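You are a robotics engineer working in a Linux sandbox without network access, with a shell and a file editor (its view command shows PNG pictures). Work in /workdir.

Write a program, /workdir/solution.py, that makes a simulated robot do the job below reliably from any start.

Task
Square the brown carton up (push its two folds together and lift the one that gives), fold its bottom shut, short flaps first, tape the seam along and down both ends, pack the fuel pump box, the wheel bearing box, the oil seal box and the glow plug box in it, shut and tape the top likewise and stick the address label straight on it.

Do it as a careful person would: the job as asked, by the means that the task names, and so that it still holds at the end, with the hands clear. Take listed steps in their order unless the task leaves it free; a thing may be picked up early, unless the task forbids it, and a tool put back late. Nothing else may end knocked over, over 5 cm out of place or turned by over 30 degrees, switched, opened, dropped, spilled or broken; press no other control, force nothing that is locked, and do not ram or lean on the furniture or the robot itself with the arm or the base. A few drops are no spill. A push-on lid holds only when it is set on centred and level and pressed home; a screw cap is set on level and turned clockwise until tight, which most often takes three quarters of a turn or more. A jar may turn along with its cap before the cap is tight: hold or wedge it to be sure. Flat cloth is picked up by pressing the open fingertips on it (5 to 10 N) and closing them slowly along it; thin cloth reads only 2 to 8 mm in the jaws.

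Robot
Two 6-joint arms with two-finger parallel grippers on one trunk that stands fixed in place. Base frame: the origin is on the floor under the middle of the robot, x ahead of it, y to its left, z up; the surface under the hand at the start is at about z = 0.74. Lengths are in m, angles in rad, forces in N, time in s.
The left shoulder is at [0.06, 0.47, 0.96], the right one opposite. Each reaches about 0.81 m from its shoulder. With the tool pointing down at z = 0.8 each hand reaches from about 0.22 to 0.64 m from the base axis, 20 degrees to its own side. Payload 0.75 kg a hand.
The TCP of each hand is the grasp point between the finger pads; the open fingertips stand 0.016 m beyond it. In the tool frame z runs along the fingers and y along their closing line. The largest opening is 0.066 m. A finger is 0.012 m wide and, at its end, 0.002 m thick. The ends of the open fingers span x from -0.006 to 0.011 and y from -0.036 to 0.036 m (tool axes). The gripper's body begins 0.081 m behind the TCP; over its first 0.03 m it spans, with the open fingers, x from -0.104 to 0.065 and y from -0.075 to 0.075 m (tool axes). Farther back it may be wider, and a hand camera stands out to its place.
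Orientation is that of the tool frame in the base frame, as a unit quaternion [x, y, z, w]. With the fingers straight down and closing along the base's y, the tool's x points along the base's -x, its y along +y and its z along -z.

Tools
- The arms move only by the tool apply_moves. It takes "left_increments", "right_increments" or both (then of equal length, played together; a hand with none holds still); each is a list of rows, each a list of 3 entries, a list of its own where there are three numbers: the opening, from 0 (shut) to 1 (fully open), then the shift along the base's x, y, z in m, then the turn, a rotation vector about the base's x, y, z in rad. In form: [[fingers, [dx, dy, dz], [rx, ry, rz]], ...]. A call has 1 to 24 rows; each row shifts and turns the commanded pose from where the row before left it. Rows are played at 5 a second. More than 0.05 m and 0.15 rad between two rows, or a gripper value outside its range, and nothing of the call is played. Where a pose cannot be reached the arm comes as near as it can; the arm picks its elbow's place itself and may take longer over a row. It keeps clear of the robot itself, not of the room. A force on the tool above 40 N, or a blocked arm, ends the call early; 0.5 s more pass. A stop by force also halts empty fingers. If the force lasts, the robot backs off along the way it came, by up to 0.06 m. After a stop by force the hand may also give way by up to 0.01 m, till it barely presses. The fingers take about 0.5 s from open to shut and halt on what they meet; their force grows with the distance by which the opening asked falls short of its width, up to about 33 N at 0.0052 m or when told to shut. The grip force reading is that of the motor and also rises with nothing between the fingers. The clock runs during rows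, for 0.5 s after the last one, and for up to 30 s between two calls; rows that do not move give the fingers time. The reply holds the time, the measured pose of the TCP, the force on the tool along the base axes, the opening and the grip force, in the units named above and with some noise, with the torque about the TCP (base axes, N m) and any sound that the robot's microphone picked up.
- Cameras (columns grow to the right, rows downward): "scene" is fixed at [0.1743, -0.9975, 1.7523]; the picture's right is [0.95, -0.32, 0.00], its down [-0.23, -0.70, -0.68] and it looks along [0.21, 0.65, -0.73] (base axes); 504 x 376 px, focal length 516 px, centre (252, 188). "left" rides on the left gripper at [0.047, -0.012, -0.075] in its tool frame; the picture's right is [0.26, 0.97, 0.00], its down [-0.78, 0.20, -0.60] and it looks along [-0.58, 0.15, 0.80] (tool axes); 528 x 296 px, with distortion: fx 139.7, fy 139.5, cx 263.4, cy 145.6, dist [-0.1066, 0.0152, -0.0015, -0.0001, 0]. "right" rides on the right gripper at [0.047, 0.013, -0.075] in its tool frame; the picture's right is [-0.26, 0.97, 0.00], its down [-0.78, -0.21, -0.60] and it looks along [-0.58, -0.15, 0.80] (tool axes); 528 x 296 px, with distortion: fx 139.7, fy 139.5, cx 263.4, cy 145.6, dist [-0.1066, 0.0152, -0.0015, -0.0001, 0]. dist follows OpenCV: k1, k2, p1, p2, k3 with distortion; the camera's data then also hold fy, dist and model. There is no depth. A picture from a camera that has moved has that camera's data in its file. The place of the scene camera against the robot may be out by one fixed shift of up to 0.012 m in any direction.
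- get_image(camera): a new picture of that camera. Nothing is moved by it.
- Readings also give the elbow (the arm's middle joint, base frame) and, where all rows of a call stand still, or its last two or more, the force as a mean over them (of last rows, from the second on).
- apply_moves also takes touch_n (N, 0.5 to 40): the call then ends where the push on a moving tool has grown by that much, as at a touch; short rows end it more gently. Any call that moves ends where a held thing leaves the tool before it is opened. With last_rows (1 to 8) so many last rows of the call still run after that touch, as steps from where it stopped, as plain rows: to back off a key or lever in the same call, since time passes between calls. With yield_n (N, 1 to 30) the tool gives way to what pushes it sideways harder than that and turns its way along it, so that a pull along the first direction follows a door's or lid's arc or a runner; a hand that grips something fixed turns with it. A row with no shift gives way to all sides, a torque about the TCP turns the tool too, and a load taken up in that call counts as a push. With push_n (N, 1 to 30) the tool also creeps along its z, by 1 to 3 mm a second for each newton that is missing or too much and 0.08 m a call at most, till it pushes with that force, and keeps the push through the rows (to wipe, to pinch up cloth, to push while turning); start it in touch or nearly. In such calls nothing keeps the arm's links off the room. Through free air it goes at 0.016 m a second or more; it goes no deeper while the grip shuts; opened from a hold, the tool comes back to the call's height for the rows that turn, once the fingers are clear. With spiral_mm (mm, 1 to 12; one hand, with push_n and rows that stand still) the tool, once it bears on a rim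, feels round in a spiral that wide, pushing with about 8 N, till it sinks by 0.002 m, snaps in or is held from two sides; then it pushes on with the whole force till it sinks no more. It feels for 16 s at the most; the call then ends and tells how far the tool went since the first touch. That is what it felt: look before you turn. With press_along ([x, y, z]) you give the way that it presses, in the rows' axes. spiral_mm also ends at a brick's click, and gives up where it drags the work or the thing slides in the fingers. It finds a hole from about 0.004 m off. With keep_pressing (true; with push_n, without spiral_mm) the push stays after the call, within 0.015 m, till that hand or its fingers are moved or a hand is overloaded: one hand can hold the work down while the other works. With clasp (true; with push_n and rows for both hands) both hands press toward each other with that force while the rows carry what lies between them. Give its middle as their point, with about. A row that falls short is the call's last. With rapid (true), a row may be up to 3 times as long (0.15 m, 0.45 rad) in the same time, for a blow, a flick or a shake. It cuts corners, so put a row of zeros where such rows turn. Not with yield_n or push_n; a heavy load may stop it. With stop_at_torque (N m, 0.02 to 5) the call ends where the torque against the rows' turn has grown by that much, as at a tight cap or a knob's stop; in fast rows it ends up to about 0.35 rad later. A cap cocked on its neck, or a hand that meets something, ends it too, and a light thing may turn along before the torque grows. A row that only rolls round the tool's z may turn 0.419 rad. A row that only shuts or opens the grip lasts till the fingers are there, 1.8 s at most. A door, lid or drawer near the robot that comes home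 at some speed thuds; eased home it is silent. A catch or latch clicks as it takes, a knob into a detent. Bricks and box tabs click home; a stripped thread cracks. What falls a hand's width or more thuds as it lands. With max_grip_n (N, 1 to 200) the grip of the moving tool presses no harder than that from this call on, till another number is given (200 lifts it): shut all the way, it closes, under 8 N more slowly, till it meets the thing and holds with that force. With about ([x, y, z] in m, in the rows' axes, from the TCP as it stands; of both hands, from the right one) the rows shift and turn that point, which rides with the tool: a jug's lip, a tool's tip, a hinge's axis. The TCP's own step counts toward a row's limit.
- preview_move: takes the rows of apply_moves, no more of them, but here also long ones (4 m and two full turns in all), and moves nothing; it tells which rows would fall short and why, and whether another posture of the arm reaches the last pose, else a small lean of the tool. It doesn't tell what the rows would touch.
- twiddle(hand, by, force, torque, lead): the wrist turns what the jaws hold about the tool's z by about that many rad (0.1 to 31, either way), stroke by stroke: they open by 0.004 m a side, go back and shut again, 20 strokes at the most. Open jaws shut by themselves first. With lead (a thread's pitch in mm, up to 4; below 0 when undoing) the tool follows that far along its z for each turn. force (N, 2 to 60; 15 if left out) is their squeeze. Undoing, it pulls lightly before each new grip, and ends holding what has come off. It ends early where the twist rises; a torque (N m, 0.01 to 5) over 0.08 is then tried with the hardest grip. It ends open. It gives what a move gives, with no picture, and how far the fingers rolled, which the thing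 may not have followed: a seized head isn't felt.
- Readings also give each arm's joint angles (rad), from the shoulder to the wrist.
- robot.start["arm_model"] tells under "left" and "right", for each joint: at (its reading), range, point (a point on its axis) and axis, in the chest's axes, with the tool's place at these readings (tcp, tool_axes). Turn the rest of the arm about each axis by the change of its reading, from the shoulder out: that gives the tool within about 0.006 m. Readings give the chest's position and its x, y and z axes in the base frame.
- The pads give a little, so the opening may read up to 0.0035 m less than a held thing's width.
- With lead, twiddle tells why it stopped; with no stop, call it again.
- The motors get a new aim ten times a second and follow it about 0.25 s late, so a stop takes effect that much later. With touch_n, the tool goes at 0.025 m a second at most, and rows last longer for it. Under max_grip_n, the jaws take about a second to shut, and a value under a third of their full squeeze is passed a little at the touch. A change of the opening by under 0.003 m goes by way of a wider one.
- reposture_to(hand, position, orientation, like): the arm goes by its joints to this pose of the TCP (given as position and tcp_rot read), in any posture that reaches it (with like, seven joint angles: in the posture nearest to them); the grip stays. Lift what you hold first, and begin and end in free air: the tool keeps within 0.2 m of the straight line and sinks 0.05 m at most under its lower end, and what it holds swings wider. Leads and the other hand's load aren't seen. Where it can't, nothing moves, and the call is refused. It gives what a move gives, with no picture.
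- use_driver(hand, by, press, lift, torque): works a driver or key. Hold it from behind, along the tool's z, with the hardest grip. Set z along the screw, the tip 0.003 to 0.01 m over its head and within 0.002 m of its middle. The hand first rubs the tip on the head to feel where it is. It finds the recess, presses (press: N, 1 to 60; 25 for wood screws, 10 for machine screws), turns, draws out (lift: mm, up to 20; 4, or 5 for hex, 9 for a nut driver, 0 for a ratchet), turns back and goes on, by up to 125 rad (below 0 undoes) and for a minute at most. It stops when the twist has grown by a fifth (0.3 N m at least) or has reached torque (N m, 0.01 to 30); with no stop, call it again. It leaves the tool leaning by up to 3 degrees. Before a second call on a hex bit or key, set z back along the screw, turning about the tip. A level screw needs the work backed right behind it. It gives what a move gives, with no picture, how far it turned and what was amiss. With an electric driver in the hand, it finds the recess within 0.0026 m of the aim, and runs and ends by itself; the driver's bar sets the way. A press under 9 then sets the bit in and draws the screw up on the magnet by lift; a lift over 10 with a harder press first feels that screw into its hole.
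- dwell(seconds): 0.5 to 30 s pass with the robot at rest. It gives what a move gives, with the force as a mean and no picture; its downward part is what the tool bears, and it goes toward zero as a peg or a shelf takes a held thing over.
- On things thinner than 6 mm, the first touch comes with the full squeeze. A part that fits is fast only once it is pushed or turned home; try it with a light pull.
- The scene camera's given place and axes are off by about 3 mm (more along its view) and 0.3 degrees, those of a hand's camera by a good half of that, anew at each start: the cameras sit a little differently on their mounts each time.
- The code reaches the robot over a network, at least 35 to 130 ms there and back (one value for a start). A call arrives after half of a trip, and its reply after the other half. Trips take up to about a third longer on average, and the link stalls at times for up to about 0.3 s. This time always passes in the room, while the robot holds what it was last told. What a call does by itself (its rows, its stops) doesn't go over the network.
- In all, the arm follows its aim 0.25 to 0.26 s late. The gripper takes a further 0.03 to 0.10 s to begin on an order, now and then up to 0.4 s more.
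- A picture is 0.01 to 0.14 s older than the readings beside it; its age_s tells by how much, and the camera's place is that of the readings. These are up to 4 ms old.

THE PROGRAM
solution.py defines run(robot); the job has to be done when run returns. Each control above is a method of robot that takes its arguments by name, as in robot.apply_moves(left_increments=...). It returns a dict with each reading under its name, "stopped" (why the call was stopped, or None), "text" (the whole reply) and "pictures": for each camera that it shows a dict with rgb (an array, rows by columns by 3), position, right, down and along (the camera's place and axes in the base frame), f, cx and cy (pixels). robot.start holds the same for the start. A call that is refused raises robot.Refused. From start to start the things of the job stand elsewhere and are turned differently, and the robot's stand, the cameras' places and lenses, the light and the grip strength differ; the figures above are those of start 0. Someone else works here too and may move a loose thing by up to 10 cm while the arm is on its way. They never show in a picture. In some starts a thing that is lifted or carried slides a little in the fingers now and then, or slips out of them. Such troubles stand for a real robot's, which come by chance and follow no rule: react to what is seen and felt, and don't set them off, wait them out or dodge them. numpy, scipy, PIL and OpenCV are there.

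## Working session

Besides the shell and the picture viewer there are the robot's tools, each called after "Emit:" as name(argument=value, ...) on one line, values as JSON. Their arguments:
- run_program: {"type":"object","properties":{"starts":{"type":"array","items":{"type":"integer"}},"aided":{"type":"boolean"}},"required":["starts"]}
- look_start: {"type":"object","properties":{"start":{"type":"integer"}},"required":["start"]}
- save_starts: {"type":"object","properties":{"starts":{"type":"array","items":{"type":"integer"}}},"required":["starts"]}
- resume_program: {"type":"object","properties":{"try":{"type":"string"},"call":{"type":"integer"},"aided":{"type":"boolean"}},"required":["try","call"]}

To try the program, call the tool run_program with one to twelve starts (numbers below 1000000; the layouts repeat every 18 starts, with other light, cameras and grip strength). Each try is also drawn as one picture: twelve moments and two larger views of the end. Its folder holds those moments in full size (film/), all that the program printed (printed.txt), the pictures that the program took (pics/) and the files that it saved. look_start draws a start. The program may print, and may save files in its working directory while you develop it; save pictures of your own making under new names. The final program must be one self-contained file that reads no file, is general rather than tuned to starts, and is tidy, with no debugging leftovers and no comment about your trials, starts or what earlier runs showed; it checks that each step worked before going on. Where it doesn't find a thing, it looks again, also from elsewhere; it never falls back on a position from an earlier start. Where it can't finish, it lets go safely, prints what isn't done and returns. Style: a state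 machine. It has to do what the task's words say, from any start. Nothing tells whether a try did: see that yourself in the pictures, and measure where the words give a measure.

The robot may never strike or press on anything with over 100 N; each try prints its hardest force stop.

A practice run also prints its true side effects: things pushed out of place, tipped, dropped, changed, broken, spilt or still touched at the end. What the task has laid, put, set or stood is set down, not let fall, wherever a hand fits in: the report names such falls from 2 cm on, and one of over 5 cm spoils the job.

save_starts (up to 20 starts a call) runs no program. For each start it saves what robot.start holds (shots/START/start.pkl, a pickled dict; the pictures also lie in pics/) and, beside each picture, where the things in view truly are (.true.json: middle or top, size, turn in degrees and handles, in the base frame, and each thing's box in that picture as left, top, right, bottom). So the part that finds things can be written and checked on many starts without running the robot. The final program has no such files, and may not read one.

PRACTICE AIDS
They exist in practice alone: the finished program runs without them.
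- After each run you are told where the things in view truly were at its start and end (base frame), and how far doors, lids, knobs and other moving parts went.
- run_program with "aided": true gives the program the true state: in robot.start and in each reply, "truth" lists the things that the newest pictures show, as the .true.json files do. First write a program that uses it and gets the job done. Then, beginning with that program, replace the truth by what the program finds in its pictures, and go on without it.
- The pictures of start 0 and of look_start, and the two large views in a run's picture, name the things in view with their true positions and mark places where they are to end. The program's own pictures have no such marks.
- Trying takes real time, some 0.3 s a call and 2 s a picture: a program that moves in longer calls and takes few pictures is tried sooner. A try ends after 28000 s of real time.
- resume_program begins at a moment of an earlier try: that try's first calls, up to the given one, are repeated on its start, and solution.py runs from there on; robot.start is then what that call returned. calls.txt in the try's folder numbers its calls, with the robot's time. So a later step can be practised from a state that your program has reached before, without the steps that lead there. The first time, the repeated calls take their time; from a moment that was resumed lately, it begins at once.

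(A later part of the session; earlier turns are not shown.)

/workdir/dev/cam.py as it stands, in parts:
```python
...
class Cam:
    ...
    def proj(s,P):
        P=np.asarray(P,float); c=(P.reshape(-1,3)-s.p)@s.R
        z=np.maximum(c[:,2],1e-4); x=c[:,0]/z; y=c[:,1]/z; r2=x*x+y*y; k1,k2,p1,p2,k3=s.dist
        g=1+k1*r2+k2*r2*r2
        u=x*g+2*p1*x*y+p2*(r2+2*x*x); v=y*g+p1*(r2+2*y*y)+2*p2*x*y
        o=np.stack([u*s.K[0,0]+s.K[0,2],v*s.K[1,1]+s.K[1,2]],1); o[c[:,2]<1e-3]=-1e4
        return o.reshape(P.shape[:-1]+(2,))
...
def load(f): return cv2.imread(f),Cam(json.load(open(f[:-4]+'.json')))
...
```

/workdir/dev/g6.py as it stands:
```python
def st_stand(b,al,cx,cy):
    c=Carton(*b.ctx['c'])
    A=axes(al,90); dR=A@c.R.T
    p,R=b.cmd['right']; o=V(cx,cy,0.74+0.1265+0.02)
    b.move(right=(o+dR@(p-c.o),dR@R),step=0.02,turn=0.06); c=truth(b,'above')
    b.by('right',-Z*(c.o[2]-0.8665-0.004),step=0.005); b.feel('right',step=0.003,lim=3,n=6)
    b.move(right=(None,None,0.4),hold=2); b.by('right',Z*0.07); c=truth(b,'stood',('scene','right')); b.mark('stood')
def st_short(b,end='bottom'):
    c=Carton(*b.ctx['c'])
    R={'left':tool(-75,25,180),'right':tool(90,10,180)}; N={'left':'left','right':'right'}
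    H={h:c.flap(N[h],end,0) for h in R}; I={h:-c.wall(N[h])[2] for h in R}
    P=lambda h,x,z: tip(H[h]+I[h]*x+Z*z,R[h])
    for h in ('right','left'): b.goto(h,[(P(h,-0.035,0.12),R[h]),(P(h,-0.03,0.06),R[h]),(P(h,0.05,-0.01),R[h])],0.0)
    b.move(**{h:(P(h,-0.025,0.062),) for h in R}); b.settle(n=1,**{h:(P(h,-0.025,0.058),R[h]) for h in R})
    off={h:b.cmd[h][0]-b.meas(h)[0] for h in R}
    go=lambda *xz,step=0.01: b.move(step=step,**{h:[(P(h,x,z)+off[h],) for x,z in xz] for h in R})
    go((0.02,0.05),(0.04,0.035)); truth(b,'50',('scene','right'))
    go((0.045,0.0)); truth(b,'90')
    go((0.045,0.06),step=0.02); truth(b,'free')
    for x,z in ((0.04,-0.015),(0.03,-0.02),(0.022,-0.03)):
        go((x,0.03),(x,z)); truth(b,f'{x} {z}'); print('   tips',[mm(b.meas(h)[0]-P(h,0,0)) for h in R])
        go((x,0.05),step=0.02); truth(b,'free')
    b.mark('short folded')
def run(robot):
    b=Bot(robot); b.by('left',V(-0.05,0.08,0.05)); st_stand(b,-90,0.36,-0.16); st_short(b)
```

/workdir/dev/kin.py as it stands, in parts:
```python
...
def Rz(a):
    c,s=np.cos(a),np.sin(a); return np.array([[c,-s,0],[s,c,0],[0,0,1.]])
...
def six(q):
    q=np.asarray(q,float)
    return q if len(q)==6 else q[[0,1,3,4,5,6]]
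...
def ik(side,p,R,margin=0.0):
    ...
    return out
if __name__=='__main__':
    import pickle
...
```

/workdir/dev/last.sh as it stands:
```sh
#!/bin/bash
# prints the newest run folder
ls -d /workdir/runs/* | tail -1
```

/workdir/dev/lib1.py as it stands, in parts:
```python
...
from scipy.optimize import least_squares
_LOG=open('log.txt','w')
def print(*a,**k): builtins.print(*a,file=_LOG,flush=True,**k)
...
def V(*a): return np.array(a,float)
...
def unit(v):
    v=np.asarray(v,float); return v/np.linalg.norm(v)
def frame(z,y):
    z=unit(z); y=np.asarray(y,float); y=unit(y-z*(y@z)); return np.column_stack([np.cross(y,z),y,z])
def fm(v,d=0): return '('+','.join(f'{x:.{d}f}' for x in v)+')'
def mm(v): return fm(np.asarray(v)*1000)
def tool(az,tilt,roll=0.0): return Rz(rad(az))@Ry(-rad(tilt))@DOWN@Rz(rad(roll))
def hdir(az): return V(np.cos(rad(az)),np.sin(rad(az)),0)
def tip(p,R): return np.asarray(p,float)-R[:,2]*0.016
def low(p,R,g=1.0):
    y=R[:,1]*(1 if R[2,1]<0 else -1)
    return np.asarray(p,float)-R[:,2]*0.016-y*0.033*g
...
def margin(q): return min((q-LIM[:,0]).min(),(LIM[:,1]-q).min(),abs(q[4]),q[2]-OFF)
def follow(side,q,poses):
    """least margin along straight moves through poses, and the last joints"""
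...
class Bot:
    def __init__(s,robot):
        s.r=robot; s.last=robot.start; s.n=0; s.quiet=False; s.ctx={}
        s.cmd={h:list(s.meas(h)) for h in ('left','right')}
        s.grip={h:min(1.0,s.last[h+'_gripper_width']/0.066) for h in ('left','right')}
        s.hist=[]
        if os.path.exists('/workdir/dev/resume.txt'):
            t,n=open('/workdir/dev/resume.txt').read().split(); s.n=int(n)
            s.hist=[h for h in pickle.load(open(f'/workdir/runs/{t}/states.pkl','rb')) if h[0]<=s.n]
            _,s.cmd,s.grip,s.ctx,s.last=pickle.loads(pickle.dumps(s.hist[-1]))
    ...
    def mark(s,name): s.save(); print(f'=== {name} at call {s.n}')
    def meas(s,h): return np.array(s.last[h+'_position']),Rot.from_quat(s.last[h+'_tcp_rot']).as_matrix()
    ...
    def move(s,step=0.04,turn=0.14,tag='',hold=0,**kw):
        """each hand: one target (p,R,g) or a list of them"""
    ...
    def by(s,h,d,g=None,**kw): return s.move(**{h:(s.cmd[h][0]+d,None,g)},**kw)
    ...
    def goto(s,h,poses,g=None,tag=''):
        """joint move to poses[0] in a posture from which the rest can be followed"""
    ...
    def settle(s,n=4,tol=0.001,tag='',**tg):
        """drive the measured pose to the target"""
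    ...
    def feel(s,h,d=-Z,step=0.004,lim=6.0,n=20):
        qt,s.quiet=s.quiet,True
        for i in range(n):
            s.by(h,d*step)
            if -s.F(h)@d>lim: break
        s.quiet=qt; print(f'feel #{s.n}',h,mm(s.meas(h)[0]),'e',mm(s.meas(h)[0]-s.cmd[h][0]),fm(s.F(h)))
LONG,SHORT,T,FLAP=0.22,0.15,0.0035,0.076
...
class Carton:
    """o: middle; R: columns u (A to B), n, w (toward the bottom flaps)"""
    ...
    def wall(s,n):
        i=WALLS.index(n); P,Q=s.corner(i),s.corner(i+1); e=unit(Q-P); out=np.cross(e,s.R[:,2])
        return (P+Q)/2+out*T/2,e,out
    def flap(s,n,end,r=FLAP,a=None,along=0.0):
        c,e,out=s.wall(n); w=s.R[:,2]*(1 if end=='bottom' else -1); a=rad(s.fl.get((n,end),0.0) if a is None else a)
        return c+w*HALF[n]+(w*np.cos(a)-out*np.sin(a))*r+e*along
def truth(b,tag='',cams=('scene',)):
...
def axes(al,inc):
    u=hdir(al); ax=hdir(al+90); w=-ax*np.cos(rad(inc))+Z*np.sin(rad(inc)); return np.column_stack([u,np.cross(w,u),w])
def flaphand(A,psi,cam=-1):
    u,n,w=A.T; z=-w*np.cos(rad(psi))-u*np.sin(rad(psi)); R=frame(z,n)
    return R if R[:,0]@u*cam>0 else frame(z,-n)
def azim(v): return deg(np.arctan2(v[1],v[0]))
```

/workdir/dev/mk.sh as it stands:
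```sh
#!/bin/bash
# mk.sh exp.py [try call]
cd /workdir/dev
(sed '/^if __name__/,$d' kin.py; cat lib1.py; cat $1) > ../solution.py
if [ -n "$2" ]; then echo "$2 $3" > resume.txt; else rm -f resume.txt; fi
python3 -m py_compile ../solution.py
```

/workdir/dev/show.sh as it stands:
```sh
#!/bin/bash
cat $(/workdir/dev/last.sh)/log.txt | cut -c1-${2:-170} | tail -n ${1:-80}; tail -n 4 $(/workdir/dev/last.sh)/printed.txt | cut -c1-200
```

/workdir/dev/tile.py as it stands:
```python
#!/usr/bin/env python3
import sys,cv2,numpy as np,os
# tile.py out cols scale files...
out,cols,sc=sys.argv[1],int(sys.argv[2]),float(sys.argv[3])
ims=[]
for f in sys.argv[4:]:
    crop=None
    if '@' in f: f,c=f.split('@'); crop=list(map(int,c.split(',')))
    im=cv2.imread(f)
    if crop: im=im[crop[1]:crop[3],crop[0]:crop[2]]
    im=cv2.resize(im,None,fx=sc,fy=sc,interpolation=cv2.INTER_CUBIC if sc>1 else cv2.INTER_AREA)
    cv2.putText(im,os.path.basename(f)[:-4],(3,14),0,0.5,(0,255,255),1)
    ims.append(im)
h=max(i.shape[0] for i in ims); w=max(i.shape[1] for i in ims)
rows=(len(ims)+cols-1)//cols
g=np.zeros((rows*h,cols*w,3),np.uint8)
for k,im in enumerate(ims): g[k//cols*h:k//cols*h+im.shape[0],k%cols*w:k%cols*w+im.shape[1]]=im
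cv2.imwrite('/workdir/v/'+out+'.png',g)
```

View /workdir/v/a.png

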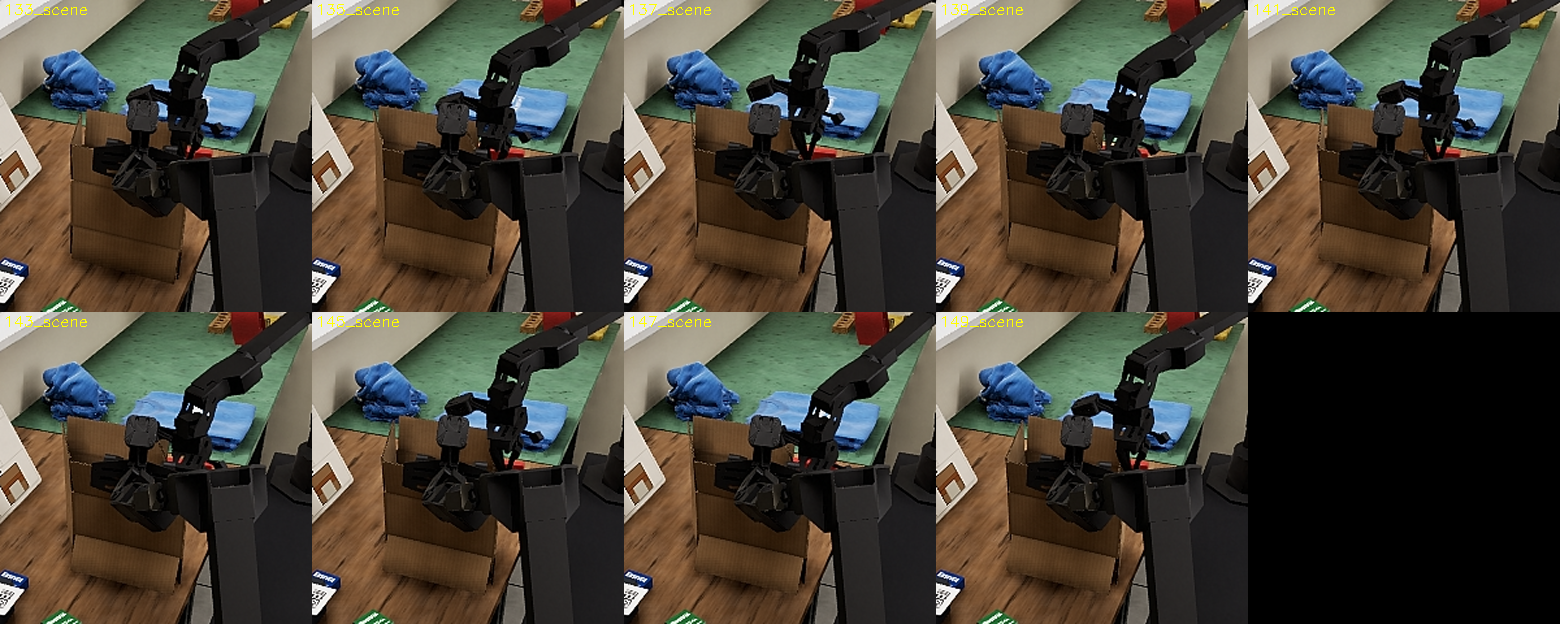

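```bash
cd /workdir; cat > dev/off.py <<'E'
import sys,os
src=open('/workdir/dev/kin.py').read().split("if __name__")[0]+open('/workdir/dev/lib1.py').read().replace("_LOG=open('log.txt','w')","_LOG=sys.stdout")
exec(src)
def state(t,n):
    h=[h for h in pickle.load(open(f'/workdir/runs/{t}/states.pkl','rb')) if h[0]<=n][-1]
    return h
def chain(side,poses,verbose=True):
    out=[]
    for q in ik(side,*poses[0][:2]):
        ms=[margin(q)]; qs=[q]
        for p in poses[1:]:
            m,q=follow(side,q,[p]); ms.append(m); qs.append(q)
            if m<0: break
        out.append((min(ms),ms,qs))
        if verbose:
            for m,q in zip(ms,qs): print(f'   {m:.2f}',fm(q,2))
            print()
    return max([o[0] for o in out]+[-1])
E
cat > /tmp/a.py <<'E'
exec(open('/workdir/dev/off.py').read())
for n in (25,32,40,59): print(n,fm(six(state('028_start1',n)[4]['right_joint angles']),2))
E=V(0.335,-0.21,0.742)
for al in (-60,-90,-119):
  RR=flaphand(axes(al,40),20)
  print(al)
  chain('right',[(low(E,RR,.45),RR),(E+hdir(al)*0.04+Z*0.22,RR),(V(0.31,-0.2,1.07),flaphand(axes(-135,40),20)),(V(0.43,-0.09,1.05),flaphand(axes(-135,40),20)),(V(0.43,-0.13,1.0),flaphand(axes(-90,90),20))])
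E
python3 /tmp/a.py
```

```text
25 (1.05,0.56,2.54,0.63,-0.89,1.82)
32 (0.95,0.56,2.49,0.52,-0.83,1.79)
40 (1.26,-0.04,1.87,2.22,-1.45,0.49)
59 (1.25,-0.03,1.86,2.22,-1.47,0.50)
-60
   0.31 (0.59,0.55,2.54,2.75,0.88,-1.27)
   0.35 (0.43,-0.24,2.47,1.42,0.42,0.10)
   -2.00 (0.66,-0.34,2.47,0.48,0.10,1.34)

   0.56 (0.59,0.55,2.54,-0.40,-0.88,1.87)
   -0.19 (0.43,-0.24,2.47,-1.72,-0.42,3.24)

-90
   0.46 (0.96,0.56,2.53,-2.60,0.87,-1.33)
   0.31 (0.86,-0.33,2.54,-1.44,0.33,-2.74)
   0.26 (1.27,-0.04,1.85,-0.93,1.46,-2.64)
   0.20 (1.10,0.46,1.21,-0.93,1.41,-2.86)
   -0.05 (1.01,0.34,1.34,-0.66,1.20,-3.10)

   0.58 (0.96,0.56,2.53,0.54,-0.87,1.81)
   0.33 (0.86,-0.33,2.54,1.70,-0.33,0.40)
   0.37 (1.27,-0.04,1.85,2.21,-1.46,0.50)
   0.39 (1.10,0.46,1.21,2.21,-1.41,0.29)
   -0.07 (0.76,0.28,1.39,3.13,-1.11,-0.65)

-119
   0.63 (1.17,0.59,2.31,-1.72,0.86,-1.59)
   0.61 (1.18,-0.14,2.37,-1.17,0.96,-2.45)
   0.41 (1.27,-0.04,1.85,-0.93,1.46,-2.64)
   0.20 (1.10,0.46,1.21,-0.93,1.41,-2.86)
   -0.05 (1.01,0.34,1.34,-0.66,1.20,-3.10)

   0.63 (1.17,0.59,2.31,1.42,-0.86,1.55)
   0.70 (1.18,-0.14,2.37,1.98,-0.96,0.70)
   0.37 (1.27,-0.04,1.85,2.21,-1.46,0.50)
   0.39 (1.10,0.46,1.21,2.21,-1.41,0.29)
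   -0.07 (0.76,0.28,1.39,3.13,-1.11,-0.65)
```

```bash
cd /workdir; cat > /tmp/b.py <<'E'
exec(open('/workdir/dev/off.py').read())
sys.path.insert(0,'/workdir/dev')
from cam import *
def boxedges(lo,hi):
    P=np.array([[(lo,hi)[i>>k&1][k] for k in range(3)] for i in range(8)],float)
    return [(P[i],P[i|1<<k]) for i in range(8) for k in range(3) if not i>>k&1]
HB=[((-.033,-.075,-.111),(.033,.075,-.081)),((.035,-.01,-.10),(.065,.035,-.07)),((-.104,-.025,-.15),(-.06,.025,-.095)),((-.025,-.025,-.2),(.025,.025,-.111))]
out=[]
for run,f,n,h in (('033_start1','137',115,'right'),('032_start1','111',94,'right'),('031_start1','094',81,'right'),('032_start1','122',104,'left')):
    im,cam=load(f'runs/{run}/pics/{f}_scene.png'); st=state(run,n)[4]
    p=np.array(st[h+'_position']); R=Rot.from_quat(st[h+'_tcp_rot']).as_matrix()
    c=cam.proj(p-R[:,2]*0.08); S=5; x0,y0=int(c[0]-55),max(0,int(c[1]-55))
    im=(255*(im/255.)**0.5).astype(np.uint8)
    im=cv2.resize(im[y0:y0+110,x0:x0+110],None,fx=S,fy=S,interpolation=cv2.INTER_CUBIC)
    for (lo,hi),col in zip(HB,[(0,255,0),(0,255,255),(255,0,255),(255,255,0)]):
        for a,b_ in boxedges(lo,hi):
            u=((cam.proj(np.array([p+R@a,p+R@b_]))-[x0,y0]+.5)*S).astype(int); cv2.line(im,tuple(map(int,u[0])),tuple(map(int,u[1])),col,1)
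    u=((cam.proj(p)-[x0,y0]+.5)*S).astype(int); cv2.circle(im,tuple(map(int,u)),3,(0,0,255),1)
    out.append(im)
cv2.imwrite('v/a.png',np.vstack([np.hstack(out[:2]),np.hstack(out[2:])]))
E
python3 /tmp/b.py
```

```text
(no output)
```

View /workdir/v/a.png

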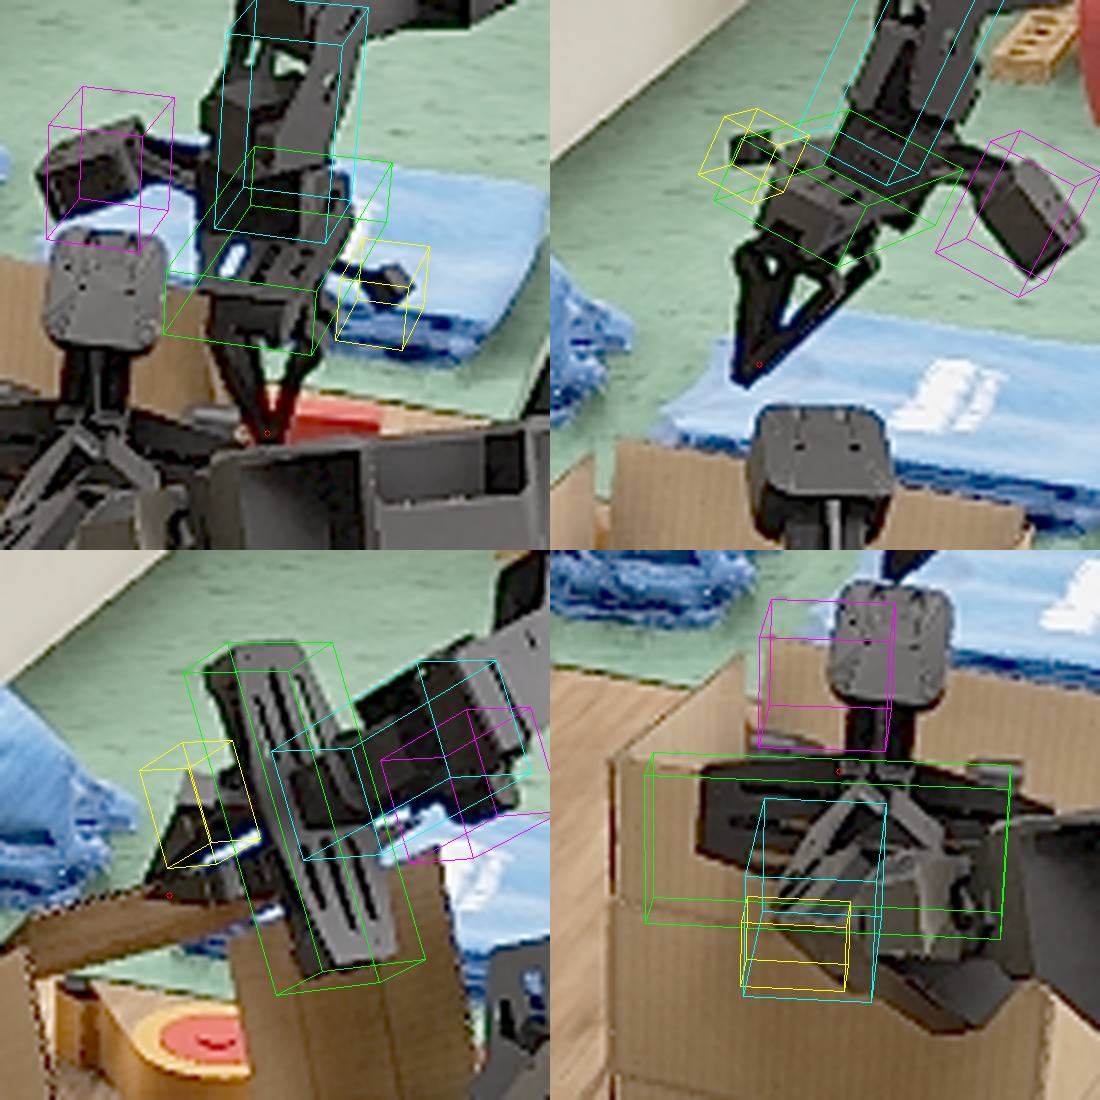

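```bash
cd /workdir; python3 - <<'E'
s=open('dev/g6.py').read()
s=s[:s.index('def run')].replace('def st_stand','def st_stand0')
s+='''def st_turn(b,al,cx,cy,end='bottom',wall='back'):
    c=Carton(*b.ctx['c']); a0=azim(c.R[:,0]); a0=(a0-al+180)%360-180+al
    E=c.flap(wall,end,FLAP-0.014); R=tool(a0+180,0); o=V(cx,cy,c.o[2])
    def at(f,dz):
        D=Rz(rad((al-a0)*f)); return (c.o+(o-c.o)*f+D@(E-c.o)+Z*dz,D@R)
    path=[at(f,0.02) for f in np.linspace(0,1,5)]
    b.goto('right',[(E+Z*0.07,R),(E,R)]+path,0.5)
    b.settle(right=(E+Z*0.04,R),n=1); b.by('right',-Z*0.04,step=0.015); b.settle(right=(E,R),n=1); off=b.cmd['right'][0]-E
    b.move(right=(None,None,0.0),hold=2)
    b.move(right=[(p+off,R_) for p,R_ in path+[at(1,0)]],step=0.02,turn=0.08); b.feel('right',step=0.003,lim=3,n=6)
    b.move(right=(None,None,0.4),hold=2); b.by('right',Z*0.08); truth(b,'turned',('scene','right')); b.mark('turned')
'''
open('dev/s1.py','w').write(s)
open('dev/g6.py','w').write(s+'''def run(robot):
    b=Bot(robot); b.by('left',V(-0.05,0.08,0.05)); st_turn(b,-90,0.36,-0.16); st_short(b)
''')
E
dev/mk.sh g6.py 032_start1 95
```

```text
(no output)
```

Emit:
resume_program(try="032_start1", call=95, aided=true)

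```text
start 1: the program ran to its end; ended at 132 s after 38 calls; force stops 0; side effects: none; picture: runs/035_start1/film.png
truly, at the start (base frame, m): brown carton middle [0.425, -0.127, 0.742], turned -90.0 degrees; fuel pump box middle [0.378, 0.225, 0.76], turned -78.0 degrees; brown carton inside top [0.38, -0.127, 0.818], turned -90.0 degrees; wheel bearing box middle [0.574, 0.017, 0.752], turned 171.0 degrees; oil seal box middle [0.428, 0.103, 0.756], turned -112.0 degrees; glow plug box middle [0.301, 0.192, 0.754], turned -104.0 degrees; address label middle [0.56, 0.133, 0.815], turned -90.0 degrees; brown carton back wall middle [0.425, -0.277, 0.751], turned to 178.0 degrees (shut 90.0, open 0.0); brown carton back top flap middle [0.514, -0.277, 0.751], turned to 0.0 degrees (shut 90.0, open 0.0); brown carton back bottom flap middle [0.336, -0.277, 0.751], turned to 0.0 degrees (shut 90.0, open 0.0); brown carton front top flap middle [0.514, -0.127, 0.742], turned to 0.0 degrees (shut 90.0, open 0.0); brown carton left wall middle [0.425, -0.092, 0.748], turned to 2.0 degrees (shut 90.0, open 0.0); brown carton left top flap middle [0.51, -0.092, 0.748], turned to 0.0 degrees (shut 90.0, open 0.0); brown carton front bottom flap middle [0.336, -0.127, 0.742], turned to 0.0 degrees (shut 90.0, open 0.0); brown carton left bottom flap middle [0.34, -0.092, 0.748], turned to 0.0 degrees (shut 90.0, open 0.0); red tape gun middle [0.464, -0.543, 0.769], turned 10.0 degrees
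truly, at the end (base frame, m): brown carton middle [0.377, -0.219, 0.866], turned 3.0 degrees; fuel pump box middle [0.378, 0.225, 0.76], turned -78.0 degrees; brown carton inside top [0.372, -0.142, 0.911], turned 3.0 degrees; wheel bearing box middle [0.574, 0.02, 0.752], turned 173.0 degrees; oil seal box middle [0.428, 0.103, 0.756], turned -112.0 degrees; glow plug box middle [0.301, 0.192, 0.754], turned -104.0 degrees; address label middle [0.56, 0.133, 0.815], turned -90.0 degrees; brown carton front bottom flap middle [0.377, -0.218, 0.955], turned to 1.2 degrees (shut 90.0, open 0.0); brown carton back bottom flap middle [0.447, -0.078, 0.955], turned to -7.0 degrees (shut 90.0, open 0.0); brown carton left bottom flap middle [0.3, -0.156, 0.951], turned to -0.7 degrees (shut 90.0, open 0.0); brown carton back wall middle [0.447, -0.083, 0.866], turned to 121.5 degrees (shut 90.0, open 0.0); brown carton left wall middle [0.301, -0.156, 0.866], turned to 58.5 degrees (shut 90.0, open 0.0); brown carton right bottom flap middle [0.523, -0.145, 0.951], turned to 1.2 degrees (shut 90.0, open 0.0); brown carton front top flap middle [0.377, -0.219, 0.778], turned to -0.0 degrees (shut 90.0, open 0.0); brown carton right wall middle [0.524, -0.145, 0.866], turned to 58.5 degrees (shut 90.0, open 0.0); brown carton back top flap middle [0.447, -0.083, 0.778], turned to 1.1 degrees (shut 90.0, open 0.0)
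truly, parts that move: brown carton back wall turns from 90 (shut) to 0 (open) degrees: 178 at the start, 95.2 to 178 on the way, 121.5 at the end; brown carton back top flap turns from 90 (shut) to 0 (open) degrees: 0 at the start, -0.5 to 2.8 on the way, 1.1 at the end; brown carton back bottom flap turns from 90 (shut) to 0 (open) degrees: 0 at the start, -9.1 to 0 on the way, -7 at the end; brown carton front top flap turns from 90 (shut) to 0 (open) degrees: 0 at the start, -0.1 to 0 on the way, -0 at the end; brown carton left wall turns from 90 (shut) to 0 (open) degrees: 2 at the start, 2 to 84.8 on the way, 58.5 at the end; brown carton left top flap turns from 90 (shut) to 0 (open) degrees: 0 at the start, -1.1 to 0 on the way, -1.1 at the end; brown carton front bottom flap turns from 90 (shut) to 0 (open) degrees: 0 at the start, -1.7 to 1.9 on the way, 1.2 at the end; brown carton left bottom flap turns from 90 (shut) to 0 (open) degrees: 0 at the start, -1.2 to 3.7 on the way, -0.7 at the end
```

```bash
cd /workdir; rm v/a.png; dev/show.sh; L=$(dev/last.sh); python3 dev/tile.py a 5 1.3 $(ls $L/pics/*scene.png | tail -10 | sed 's/$/@200,0,440,240/')
```

```text
 #96 l (248,179,1065) e(-2,-1,-5) r(1,0,-1) F(0,-2,0) w22.8 
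 #97 r J (361,-249,1041) e(-4,-0,-7) q(0.63,0.06,1.56,0.00,1.54,0.64) margin 0.34
 #98 r (361,-249,1041) e(-3,0,-8) r(-1,1,0) F(-3,-2,-1) w33.2 
 #99 r settled 0 off(1,2,9) r(-0,-0,0) F(0,2,0)
 #100 r (365,-248,988) e(-2,1,-2) r(-0,0,1) F(1,1,1) w33.2 
 #101 r settled 0 off(1,-1,2) r(0,-0,0) F(0,1,2)
 #102 r (365,-250,980) e(-1,1,-2) r(-0,1,0) F(-1,1,4) w2.4 
 #103 r (451,-172,979) e(3,-4,-3) r(-0,0,-1) F(1,-1,2) w2.4 
feel #104 right (451,-172,979) e (3,-4,0) (1,-0,11)
 #105 r (451,-172,979) e(3,-4,0) r(-0,0,-1) F(-0,0,0) w26.4 
 #106 r (448,-170,1051) e(0,-2,-9) r(-1,1,-0) F(-4,-2,-2) w26.4 
   TRUTH turned #108 o(379,-148,866) u(0.02,-1.00,-0.00) az-89 w(-0.00,-0.00,1.00) th=70.2 bb=-6 bt=2 ft=1 lb=-1 lt=-1 rb=-1 rt=1 [11 1]
=== turned at call 108
 #109 r J (369,-295,1040) e(0,1,-9) q(0.43,-0.04,1.70,0.16,1.45,1.97) margin 0.35
 #110 r (370,-295,1040) e(0,1,-9) r(-1,1,0) F(1,0,0) w0.0 
 #111 l J (382,3,1037) e(-4,-0,-11) q(0.91,0.50,1.00,0.17,1.28,2.71) margin 0.18
 #112 l (382,3,1037) e(-4,-0,-11) r(1,1,-0) F(-3,4,-2) w0.0 
 #113 l (384,-4,984) e(2,3,-6) r(1,1,1) F(0,0,1) w0.0 
 #113 r (372,-289,989) e(-0,-2,-2) r(-1,0,-1) F(0,-0,1) w0.0 
 #114 l settled 0 off(1,1,-5) r(1,0,0) F(1,-1,1)
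 #114 r settled 0 off(-0,-1,-1) r(-0,0,-0) F(1,-0,1)
 #115 l (364,-65,963) e(4,7,-10) r(1,1,0) F(-3,6,2) w0.0 
 #115 r (393,-232,960) e(-0,-10,-8) r(-1,1,-1) F(-1,-4,-1) w0.0 
   TRUTH 50 #117 o(362,-148,866) u(0.66,-0.75,0.00) az-48 w(-0.00,-0.00,1.00) th=32.7 bb=-6 bt=2 fb=-2 ft=1 lb=4 lt=-1 rb=7 rt=1 [10 1]
 #118 l (363,-72,933) e(5,4,-6) r(1,1,1) F(0,2,3) w0.0 
 #118 r (397,-222,929) e(2,-4,-4) r(-1,0,-1) F(1,-2,2) w0.0 
   TRUTH 90 #119 o(373,-147,866) u(0.84,-0.55,0.00) az-33 w(0.00,0.00,1.00) th=28.0 bb=-7 bt=2 fb=-1 ft=1 lb=2 lt=-1 rb=5 rt=1 [10 1]
 #120 l (360,-71,983) e(2,5,-16) r(2,1,0) F(-3,6,-2) w0.0 
 #120 r (395,-222,976) e(-0,-5,-16) r(-1,2,-0) F(0,-1,-2) w0.0 
   TRUTH free #121 o(382,-156,902) u(0.88,-0.46,0.12) az-28 w(-0.10,0.08,0.99) th=30.2 bb=-7 ft=1 lb=1 lt=-1 rb=2 rt=1 [10 1]
 #122 l (358,-69,912) e(-2,2,-11) r(1,1,0) F(-1,-0,1) w0.0 
 #122 r (394,-223,915) e(0,-1,-2) r(-0,0,-0) F(1,-1,2) w0.0 
   TRUTH 0.04 -0.015 #123 o(397,-148,866) u(1.00,-0.08,0.00) az-4 w(0.00,0.00,1.00) th=42.7 bb=-7 fb=2 lt=-1 rb=1 rt=1 [10 1]
   tips ['(-16,-39,-16)', '(14,40,-14)']
 #124 l (358,-68,959) e(-2,3,-29) r(3,2,-0) F(-0,1,-0) w0.0 
 #124 r (390,-225,966) e(-3,-3,-16) r(-1,2,0) F(0,-0,-2) w0.0 
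   TRUTH free #125 o(406,-151,867) u(1.00,0.07,-0.00) az4 w(0.00,0.00,1.00) th=50.6 bb=-7 fb=2 lt=-1 rb=1 rt=1 [10 1]
 #126 l (359,-61,908) e(-4,1,-11) r(1,1,-0) F(0,-3,1) w0.0 
 #126 r (389,-232,911) e(-1,-0,-2) r(-0,0,-0) F(-1,-0,1) w0.0 
   TRUTH 0.03 -0.02 #127 o(409,-148,867) u(1.00,0.06,-0.00) az3 w(-0.00,0.01,1.00) th=56.5 bb=-7 bt=1 fb=2 lt=-1 rb=1 rt=1 [10 1]
   tips ['(-16,-31,-20)', '(9,31,-18)']
 #128 l (359,-60,958) e(-4,2,-30) r(3,2,-0) F(1,0,-0) w0.0 
 #128 r (386,-234,967) e(-4,-2,-16) r(-1,2,0) F(0,1,-1) w0.0 
   TRUTH free #129 o(412,-150,866) u(1.00,0.06,-0.00) az4 w(0.00,-0.00,1.00) th=58.3 bb=-7 bt=1 fb=2 lt=-1 rb=1 rt=1 [10 1]
 #130 l (363,-57,908) e(-2,-2,-1) r(0,0,-0) F(0,-1,6) w0.0 
 #130 r (387,-238,904) e(-1,2,2) r(0,-0,0) F(-3,-1,7) w0.0 
   TRUTH 0.022 -0.03 #131 o(412,-150,866) u(1.00,0.07,-0.00) az4 w(0.00,-0.00,1.00) th=58.3 bb=-6 bt=1 fb=2 lt=-1 rb=1 rt=1 [10 1]
   tips ['(-11,-26,-20)', '(6,25,-25)']
 #132 l (362,-54,958) e(-3,1,-30) r(3,2,-1) F(0,-1,-2) w0.0 
 #132 r (384,-240,967) e(-4,-1,-16) r(-1,2,0) F(1,0,-2) w0.0 
   TRUTH free #133 o(412,-151,866) u(1.00,0.06,-0.00) az3 w(0.00,-0.00,1.00) th=58.5 bb=-7 bt=1 fb=1 lt=-1 rb=1 rt=1 [10 1]
=== short folded at call 133
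```

View /workdir/v/a.png

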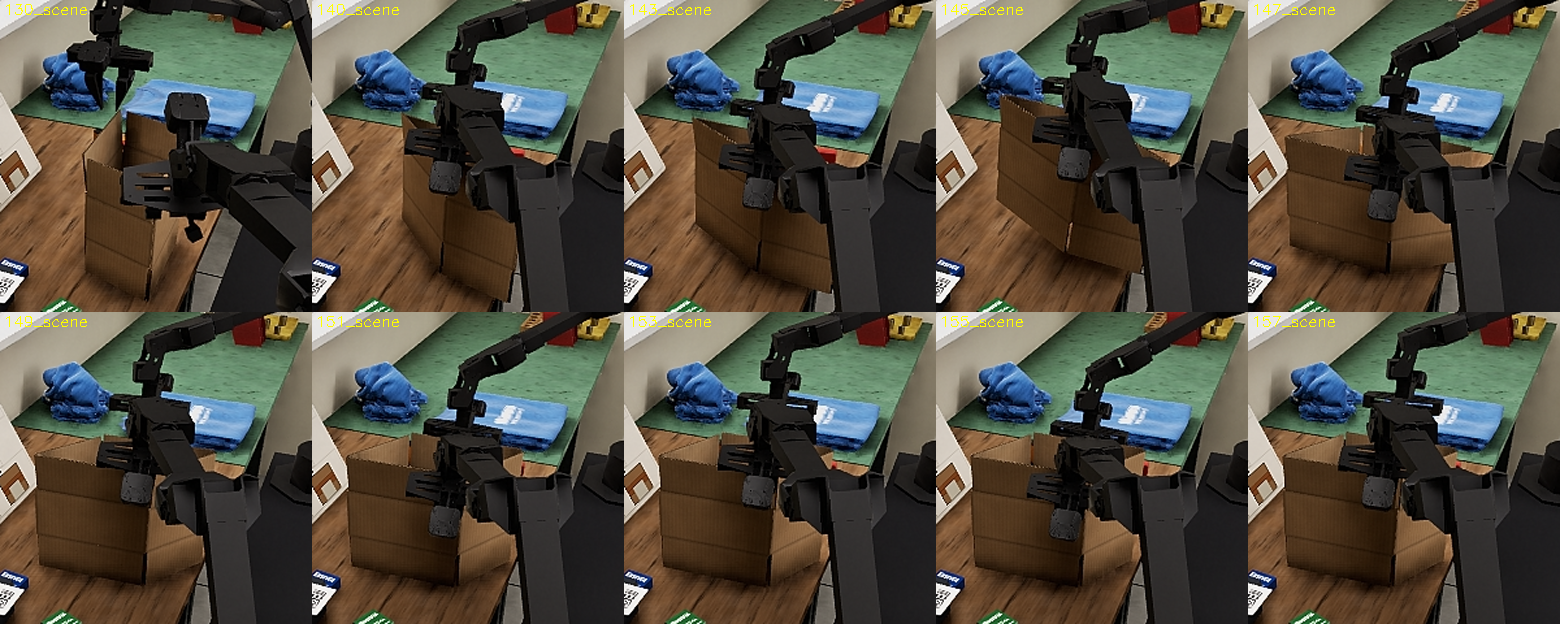

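```bash
cd /workdir; python3 - <<'E'
s=open('dev/s1.py').read()
s=s.replace("path=[at(f,0.02) for","path=[at(f,0.05) for").replace("path+[at(1,0)]]","path+[at(1,0.012)]]").replace("b.feel('right',step=0.003,lim=3,n=6)\n    b.move(right=(None,None,0.4),hold=2); b.by('right',Z*0.08)","b.feel('right',step=0.003,lim=3,n=9)\n    b.move(right=(None,None,0.4),hold=2); b.by('right',Z*0.08)")
a=s.index('def st_short'); e=s.index('def st_turn')
s=s[:a]+'''def st_short(b,end='bottom'):
    c=Carton(*b.ctx['c']); u=c.R[:,0]; al=azim(u)
    R={'left':tool(al,28,0),'right':tool(al+180,10,0)}; N={'left':'left','right':'right'}
    H={h:c.flap(N[h],end,0) for h in R}; I={'left':u,'right':-u}
    P=lambda h,x,z: tip(H[h]+I[h]*x+Z*z,R[h])
    for h in ('right','left'): b.goto(h,[(P(h,-0.035,0.12),R[h]),(P(h,-0.03,0.06),R[h]),(P(h,0.05,-0.01),R[h])],1.0)
    b.move(**{h:(P(h,-0.025,0.062),) for h in R}); b.settle(n=1,**{h:(P(h,-0.025,0.058),R[h]) for h in R})
    off={h:b.cmd[h][0]-b.meas(h)[0] for h in R}
    go=lambda *xz,step=0.01: b.move(step=step,**{h:[(P(h,x,z)+off[h],) for x,z in xz] for h in R})
    go((0.02,0.05)); truth(b,'20')
    go((0.04,0.035)); truth(b,'50',('scene','right'))
    go((0.045,0.0)); truth(b,'90'); b.mark('90')
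    go((0.045,0.07),step=0.02); truth(b,'free')
    for x,z in ((0.04,-0.015),(0.025,-0.025)):
        go((x,0.03),(x,z)); truth(b,f'{x} {z}'); print('   tips',[mm(b.meas(h)[0]-P(h,0,0)) for h in R])
        go((x,0.06),step=0.02); truth(b,'free')
    b.mark('short folded')
'''+s[e:]
open('dev/s1.py','w').write(s)
open('dev/g6.py','w').write(s+'''def run(robot):
    b=Bot(robot); b.by('left',V(-0.05,0.08,0.05)); st_turn(b,-90,0.36,-0.16); st_short(b)
''')
E
dev/mk.sh g6.py 032_start1 95
```

```text
(no output)
```

Emit:
resume_program(try="032_start1", call=95, aided=true)

```text
start 1: the program crashed; ended at 119 s after 28 calls; force stops 0; side effects: sp carton left bottom is still touched; sp carton back bottom is still touched; sp carton right bottom is still touched; sp carton front bottom is still touched; picture: runs/036_start1/film.png
truly, at the start (base frame, m): brown carton middle [0.425, -0.127, 0.742], turned -90.0 degrees; fuel pump box middle [0.378, 0.225, 0.76], turned -78.0 degrees; brown carton inside top [0.38, -0.127, 0.818], turned -90.0 degrees; wheel bearing box middle [0.574, 0.017, 0.752], turned 171.0 degrees; oil seal box middle [0.428, 0.103, 0.756], turned -112.0 degrees; glow plug box middle [0.301, 0.192, 0.754], turned -104.0 degrees; address label middle [0.56, 0.133, 0.815], turned -90.0 degrees; brown carton back wall middle [0.425, -0.277, 0.751], turned to 178.0 degrees (shut 90.0, open 0.0); brown carton back top flap middle [0.514, -0.277, 0.751], turned to 0.0 degrees (shut 90.0, open 0.0); brown carton back bottom flap middle [0.336, -0.277, 0.751], turned to 0.0 degrees (shut 90.0, open 0.0); brown carton front top flap middle [0.514, -0.127, 0.742], turned to 0.0 degrees (shut 90.0, open 0.0); brown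 carton left wall middle [0.425, -0.092, 0.748], turned to 2.0 degrees (shut 90.0, open 0.0); brown carton left top flap middle [0.51, -0.092, 0.748], turned to 0.0 degrees (shut 90.0, open 0.0); brown carton front bottom flap middle [0.336, -0.127, 0.742], turned to 0.0 degrees (shut 90.0, open 0.0); brown carton left bottom flap middle [0.34, -0.092, 0.748], turned to 0.0 degrees (shut 90.0, open 0.0); red tape gun middle [0.464, -0.543, 0.769], turned 10.0 degrees
truly, at the end (base frame, m): brown carton middle [0.308, -0.164, 0.87], turned -62.0 degrees; fuel pump box middle [0.378, 0.225, 0.76], turned -78.0 degrees; brown carton inside top [0.375, -0.13, 0.917], turned -62.0 degrees; wheel bearing box middle [0.574, 0.02, 0.752], turned 173.0 degrees; oil seal box middle [0.428, 0.103, 0.756], turned -112.0 degrees; glow plug box middle [0.301, 0.192, 0.754], turned -104.0 degrees; address label middle [0.56, 0.133, 0.815], turned -90.0 degrees; brown carton right bottom flap middle [0.439, -0.261, 0.944], turned to 39.4 degrees (shut 90.0, open 0.0); brown carton left bottom flap middle [0.328, -0.093, 0.958], turned to 8.9 degrees (shut 90.0, open 0.0); brown carton back bottom flap middle [0.472, -0.195, 0.955], turned to -29.2 degrees (shut 90.0, open 0.0); brown carton front bottom flap middle [0.304, -0.17, 0.958], turned to -4.7 degrees (shut 90.0, open 0.0); brown carton left wall middle [0.33, -0.084, 0.874], turned to 47.2 degrees (shut 90.0, open 0.0); brown carton right wall middle [0.434, -0.281, 0.866], turned to 47.2 degrees (shut 90.0, open 0.0); brown carton back wall middle [0.456, -0.2, 0.87], turned to 132.8 degrees (shut 90.0, open 0.0); brown carton left top flap middle [0.331, -0.079, 0.789], turned to -1.1 degrees (shut 90.0, open 0.0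); brown carton right top flap middle [0.435, -0.277, 0.781], turned to 0.1 degrees (shut 90.0, open 0.0)
truly, parts that move: brown carton back wall turns from 90 (shut) to 0 (open) degrees: 178 at the start, 95.6 to 178 on the way, 132.8 at the end; brown carton back top flap turns from 90 (shut) to 0 (open) degrees: 0 at the start, -0.5 to 2.1 on the way, 0.2 at the end; brown carton back bottom flap turns from 90 (shut) to 0 (open) degrees: 0 at the start, -48.2 to 0 on the way, -29.2 at the end; brown carton front top flap turns from 90 (shut) to 0 (open) degrees: 0 at the start, 0 to 1.2 on the way, 1.2 at the end; brown carton left wall turns from 90 (shut) to 0 (open) degrees: 2 at the start, 2 to 84.4 on the way, 47.2 at the end; brown carton left top flap turns from 90 (shut) to 0 (open) degrees: 0 at the start, -1.1 to 0 on the way, -1.1 at the end; brown carton front bottom flap turns from 90 (shut) to 0 (open) degrees: 0 at the start, -8.5 to 0.3 on the way, -4.7 at the end; brown carton left bottom flap turns from 90 (shut) to 0 (open) degrees: 0 at the start, -1.2 to 16.2 on the way, 8.9 at the end
Traceback (most recent call last):
  File "solution.py", line 243, in run
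    b=Bot(robot); b.by('left',V(-0.05,0.08,0.05)); st_turn(b,-90,0.36,-0.16); st_short(b)
                                                                              ~~~~~~~~^^^
  File "solution.py", line 226, in st_short
    go((0.045,0.07),step=0.02); truth(b,'free')
    ~~^^^^^^^^^^^^^^^^^^^^^^^^
  File "solution.py", line 222, in <lambda>
    go=lambda *xz,step=0.01: b.move(step=step,**{h:[(P(h,x,z)+off[h],) for x,z in xz] for h in R})
                             ~~~~~~^^^^^^^^^^^^^^^^^^^^^^^^^^^^^^^^^^^^^^^^^^^^^^^^^^^^^^^^^^^^^^^
  File "solution.py", line 133, in move
    if any('out of reach' in k for k in s.last): raise RuntimeError('short')
                                                 ^^^^^^^^^^^^^^^^^^^^^^^^^^^
RuntimeError: short
```

```bash
cd /workdir; rm v/a.png; dev/show.sh 48; L=$(dev/last.sh); python3 dev/tile.py a 5 1.3 $(ls $L/pics/*scene.png | tail -10 | sed 's/$/@200,0,440,240/')
```

```text
 #96 l (248,179,1064) e(-2,-1,-6) r(1,0,-0) F(2,-2,1) w22.8 
 #97 r J (361,-249,1041) e(-4,0,-7) q(0.63,0.06,1.56,0.00,1.54,0.64) margin 0.34
 #98 r (362,-250,1041) e(-3,-0,-7) r(-1,1,0) F(-2,-1,-1) w33.2 
 #99 r settled 0 off(0,1,9) r(-0,0,0) F(-0,1,1)
 #100 r (366,-248,988) e(-1,1,-2) r(-1,1,0) F(0,1,1) w33.2 
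 #101 r settled 0 off(0,-0,1) r(-0,0,0) F(0,1,1)
 #102 r (365,-249,978) e(-1,1,-4) r(-0,1,0) F(-1,1,4) w2.4 
 #104 r (449,-170,990) e(2,-2,-4) r(-0,0,-0) F(2,0,2) w2.4 
feel #105 right (449,-170,986) e (2,-2,-5) (3,-0,3)
 #106 r (450,-170,986) e(2,-2,-5) r(-0,0,-0) F(1,1,0) w26.4 
 #107 r (448,-171,1062) e(1,-3,-9) r(-1,1,-0) F(-4,-3,-2) w26.4 
   TRUTH turned #109 o(386,-163,866) u(0.04,-1.00,-0.00) az-88 w(-0.00,-0.00,1.00) th=81.6 bb=-6 bt=2 ft=1 lb=-1 lt=-1 rb=-1 rt=1 [11 1]
=== turned at call 109
 #110 r J (391,-311,1040) e(1,1,-9) q(0.36,0.01,1.64,0.16,1.47,-1.26) margin 0.37
 #111 r (391,-311,1039) e(0,1,-10) r(-1,1,0) F(3,1,1) w66.0 
 #112 l J (377,-8,1036) e(-4,1,-12) q(0.89,0.53,0.96,0.30,1.29,-0.67) margin 0.31
 #113 l (377,-9,1036) e(-3,0,-11) r(1,1,0) F(-2,3,-1) w66.0 
 #114 l (382,-14,983) e(2,5,-6) r(1,0,1) F(1,-0,2) w66.0 
 #114 r (391,-304,989) e(1,-2,-2) r(-1,0,-0) F(1,-0,0) w66.0 
 #115 l settled 0 off(-0,2,-7) r(1,1,0) F(-3,2,-1)
 #115 r settled 0 off(0,-1,-1) r(-0,0,-0) F(1,-1,1)
 #116 l (390,-59,977) e(9,11,-13) r(2,1,0) F(-5,11,-0) w65.6 
 #116 r (392,-271,976) e(4,-16,-7) r(-1,1,-2) F(-0,-6,1) w66.0 
   TRUTH 20 #117 o(384,-171,866) u(0.35,-0.94,-0.00) az-70 w(-0.00,-0.00,1.00) th=69.8 bb=-9 bt=2 fb=-2 ft=1 lb=12 lt=-1 rb=16 rt=1 [10 1]
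 #118 l (396,-74,966) e(14,16,-9) r(2,0,1) F(-7,16,4) w65.2 
 #118 r (399,-260,967) e(12,-25,-1) r(-1,-0,-3) F(-0,-11,7) w65.6 
   TRUTH 50 #120 o(387,-180,866) u(0.43,-0.90,-0.00) az-64 w(0.00,-0.00,1.00) th=56.1 bb=-22 fb=-7 ft=1 lb=16 lt=-1 rb=37 rt=1 [11 1]
 #121 l (414,-70,949) e(32,24,9) r(1,-1,3) F(-1,15,14) w65.2 
 #121 r (410,-251,958) e(23,-21,25) r(1,-4,-3) F(-1,-12,31) w64.4 
   TRUTH 90 #122 o(392,-178,866) u(0.46,-0.89,-0.00) az-63 w(0.00,0.00,1.00) th=50.6 bb=-48 fb=-8 ft=1 lb=11 lt=-1 rb=47 [10 1]
=== 90 at call 122
   PATH  left -1.0 (0.96,0.92,0.42,0.26,1.38,-0.56)
      NOTE left hand out of reach, approached as far as the arm can: row 4 (row 4: the arm is stretched; short by 0.009 m and 0.0 rad)
 #123 l (394,-83,985) e(12,12,-25) r(2,1,1) F(-1,6,0) w65.6 
 #123 r (393,-244,989) e(6,-14,-14) r(-2,1,-2) F(1,-5,1) w65.6 
  File "solution.py", line 133, in move
    if any('out of reach' in k for k in s.last): raise RuntimeError('short')
                                                 ^^^^^^^^^^^^^^^^^^^^^^^^^^^
RuntimeError: short
```

View /workdir/v/a.png

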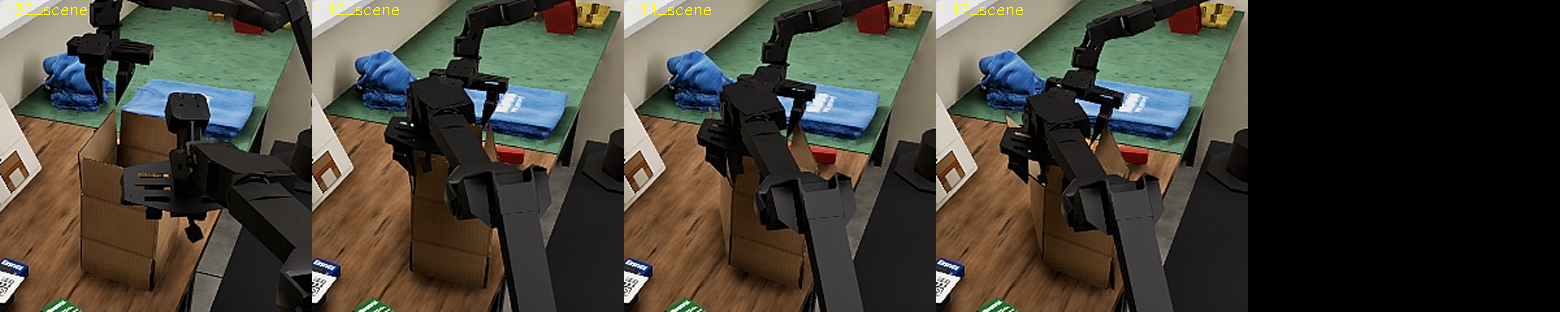

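```bash
cd /workdir; cat > /tmp/a.py <<'E'
exec(open('/workdir/dev/off.py').read())
for cx,cy in ((0.37,-0.16),):
 for nm,H,i in (('far',V(cx+0.112,cy,0.9135),-X),('near',V(cx-0.112,cy,0.9135),X)):
  for t in (20,30,40):
    R=frame(-Z*np.cos(rad(t))-i*np.sin(rad(t)),i)
    if R[1,0]<0: R=R@Rz(np.pi)
    print(nm,t,fm(R[:,0],1),round(chain('right',[(tip(H+i*x+Z*z,R),R) for x,z in ((-0.02,0.11),(-0.02,0.06),(0.045,0.03),(0.045,-0.03),(0.045,0.1))],False),2))
E
python3 /tmp/a.py
cat > dev/g7.py <<'E'
def rake(b,n,end='bottom',t=30,deep=(105,120,135)):
    c=Carton(*b.ctx['c']); H=c.flap(n,end,0); i=-c.wall(n)[2]; i=unit(i*[1,1,0])
    R=frame(-Z*np.cos(rad(t))-i*np.sin(rad(t)),i)
    if R[1,0]<0: R=R@Rz(np.pi)
    P=lambda x,z: tip(H+i*x/1000+Z*z/1000,R)
    b.goto('right',[(P(-20,115),R),(P(-20,60),R),(P(45,30),R),(P(45,-30),R)],0.0)
    b.move(right=(P(-20,85),)); b.settle(right=(P(-20,80),R),n=1); b.feel('right',lim=4)
    d=(b.meas('right')[0]-P(0,0)); print('   touch',fm([d@i*1000,d[2]*1000])); off=b.cmd['right'][0]-P(-20,64)
    go=lambda *xz,step=0.008: b.move(step=step,right=[(P(x,z)+off,) for x,z in xz])
    go((-18,60),(8,53)); truth(b,'20')
    go((28,42),(45,28)); truth(b,'53')
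    go((53,13),(55,-2)); truth(b,'90'); b.mark('90')
    for a in deep:
        go((52*np.sin(rad(a)),52*np.cos(rad(a))-2)); truth(b,a)
        go((50,10),(50,70),step=0.02); truth(b,'free'); go((50,10),step=0.02)
    go((50,120),step=0.03); b.mark('raked')
def run(robot):
    b=Bot(robot); b.by('left',V(-0.05,0.08,0.05)); rake(b,'left')
E
dev/mk.sh g7.py 032_start1 95
```

```text
far 20 (-0.0,1.0,-0.0) 0.51
far 30 (-0.0,1.0,-0.0) 0.29
far 40 (-0.0,1.0,-0.0) 0.5
near 20 (-0.0,1.0,0.0) 0.43
near 30 (-0.0,1.0,0.0) 0.29
near 40 (-0.0,1.0,0.0) 0.16
```

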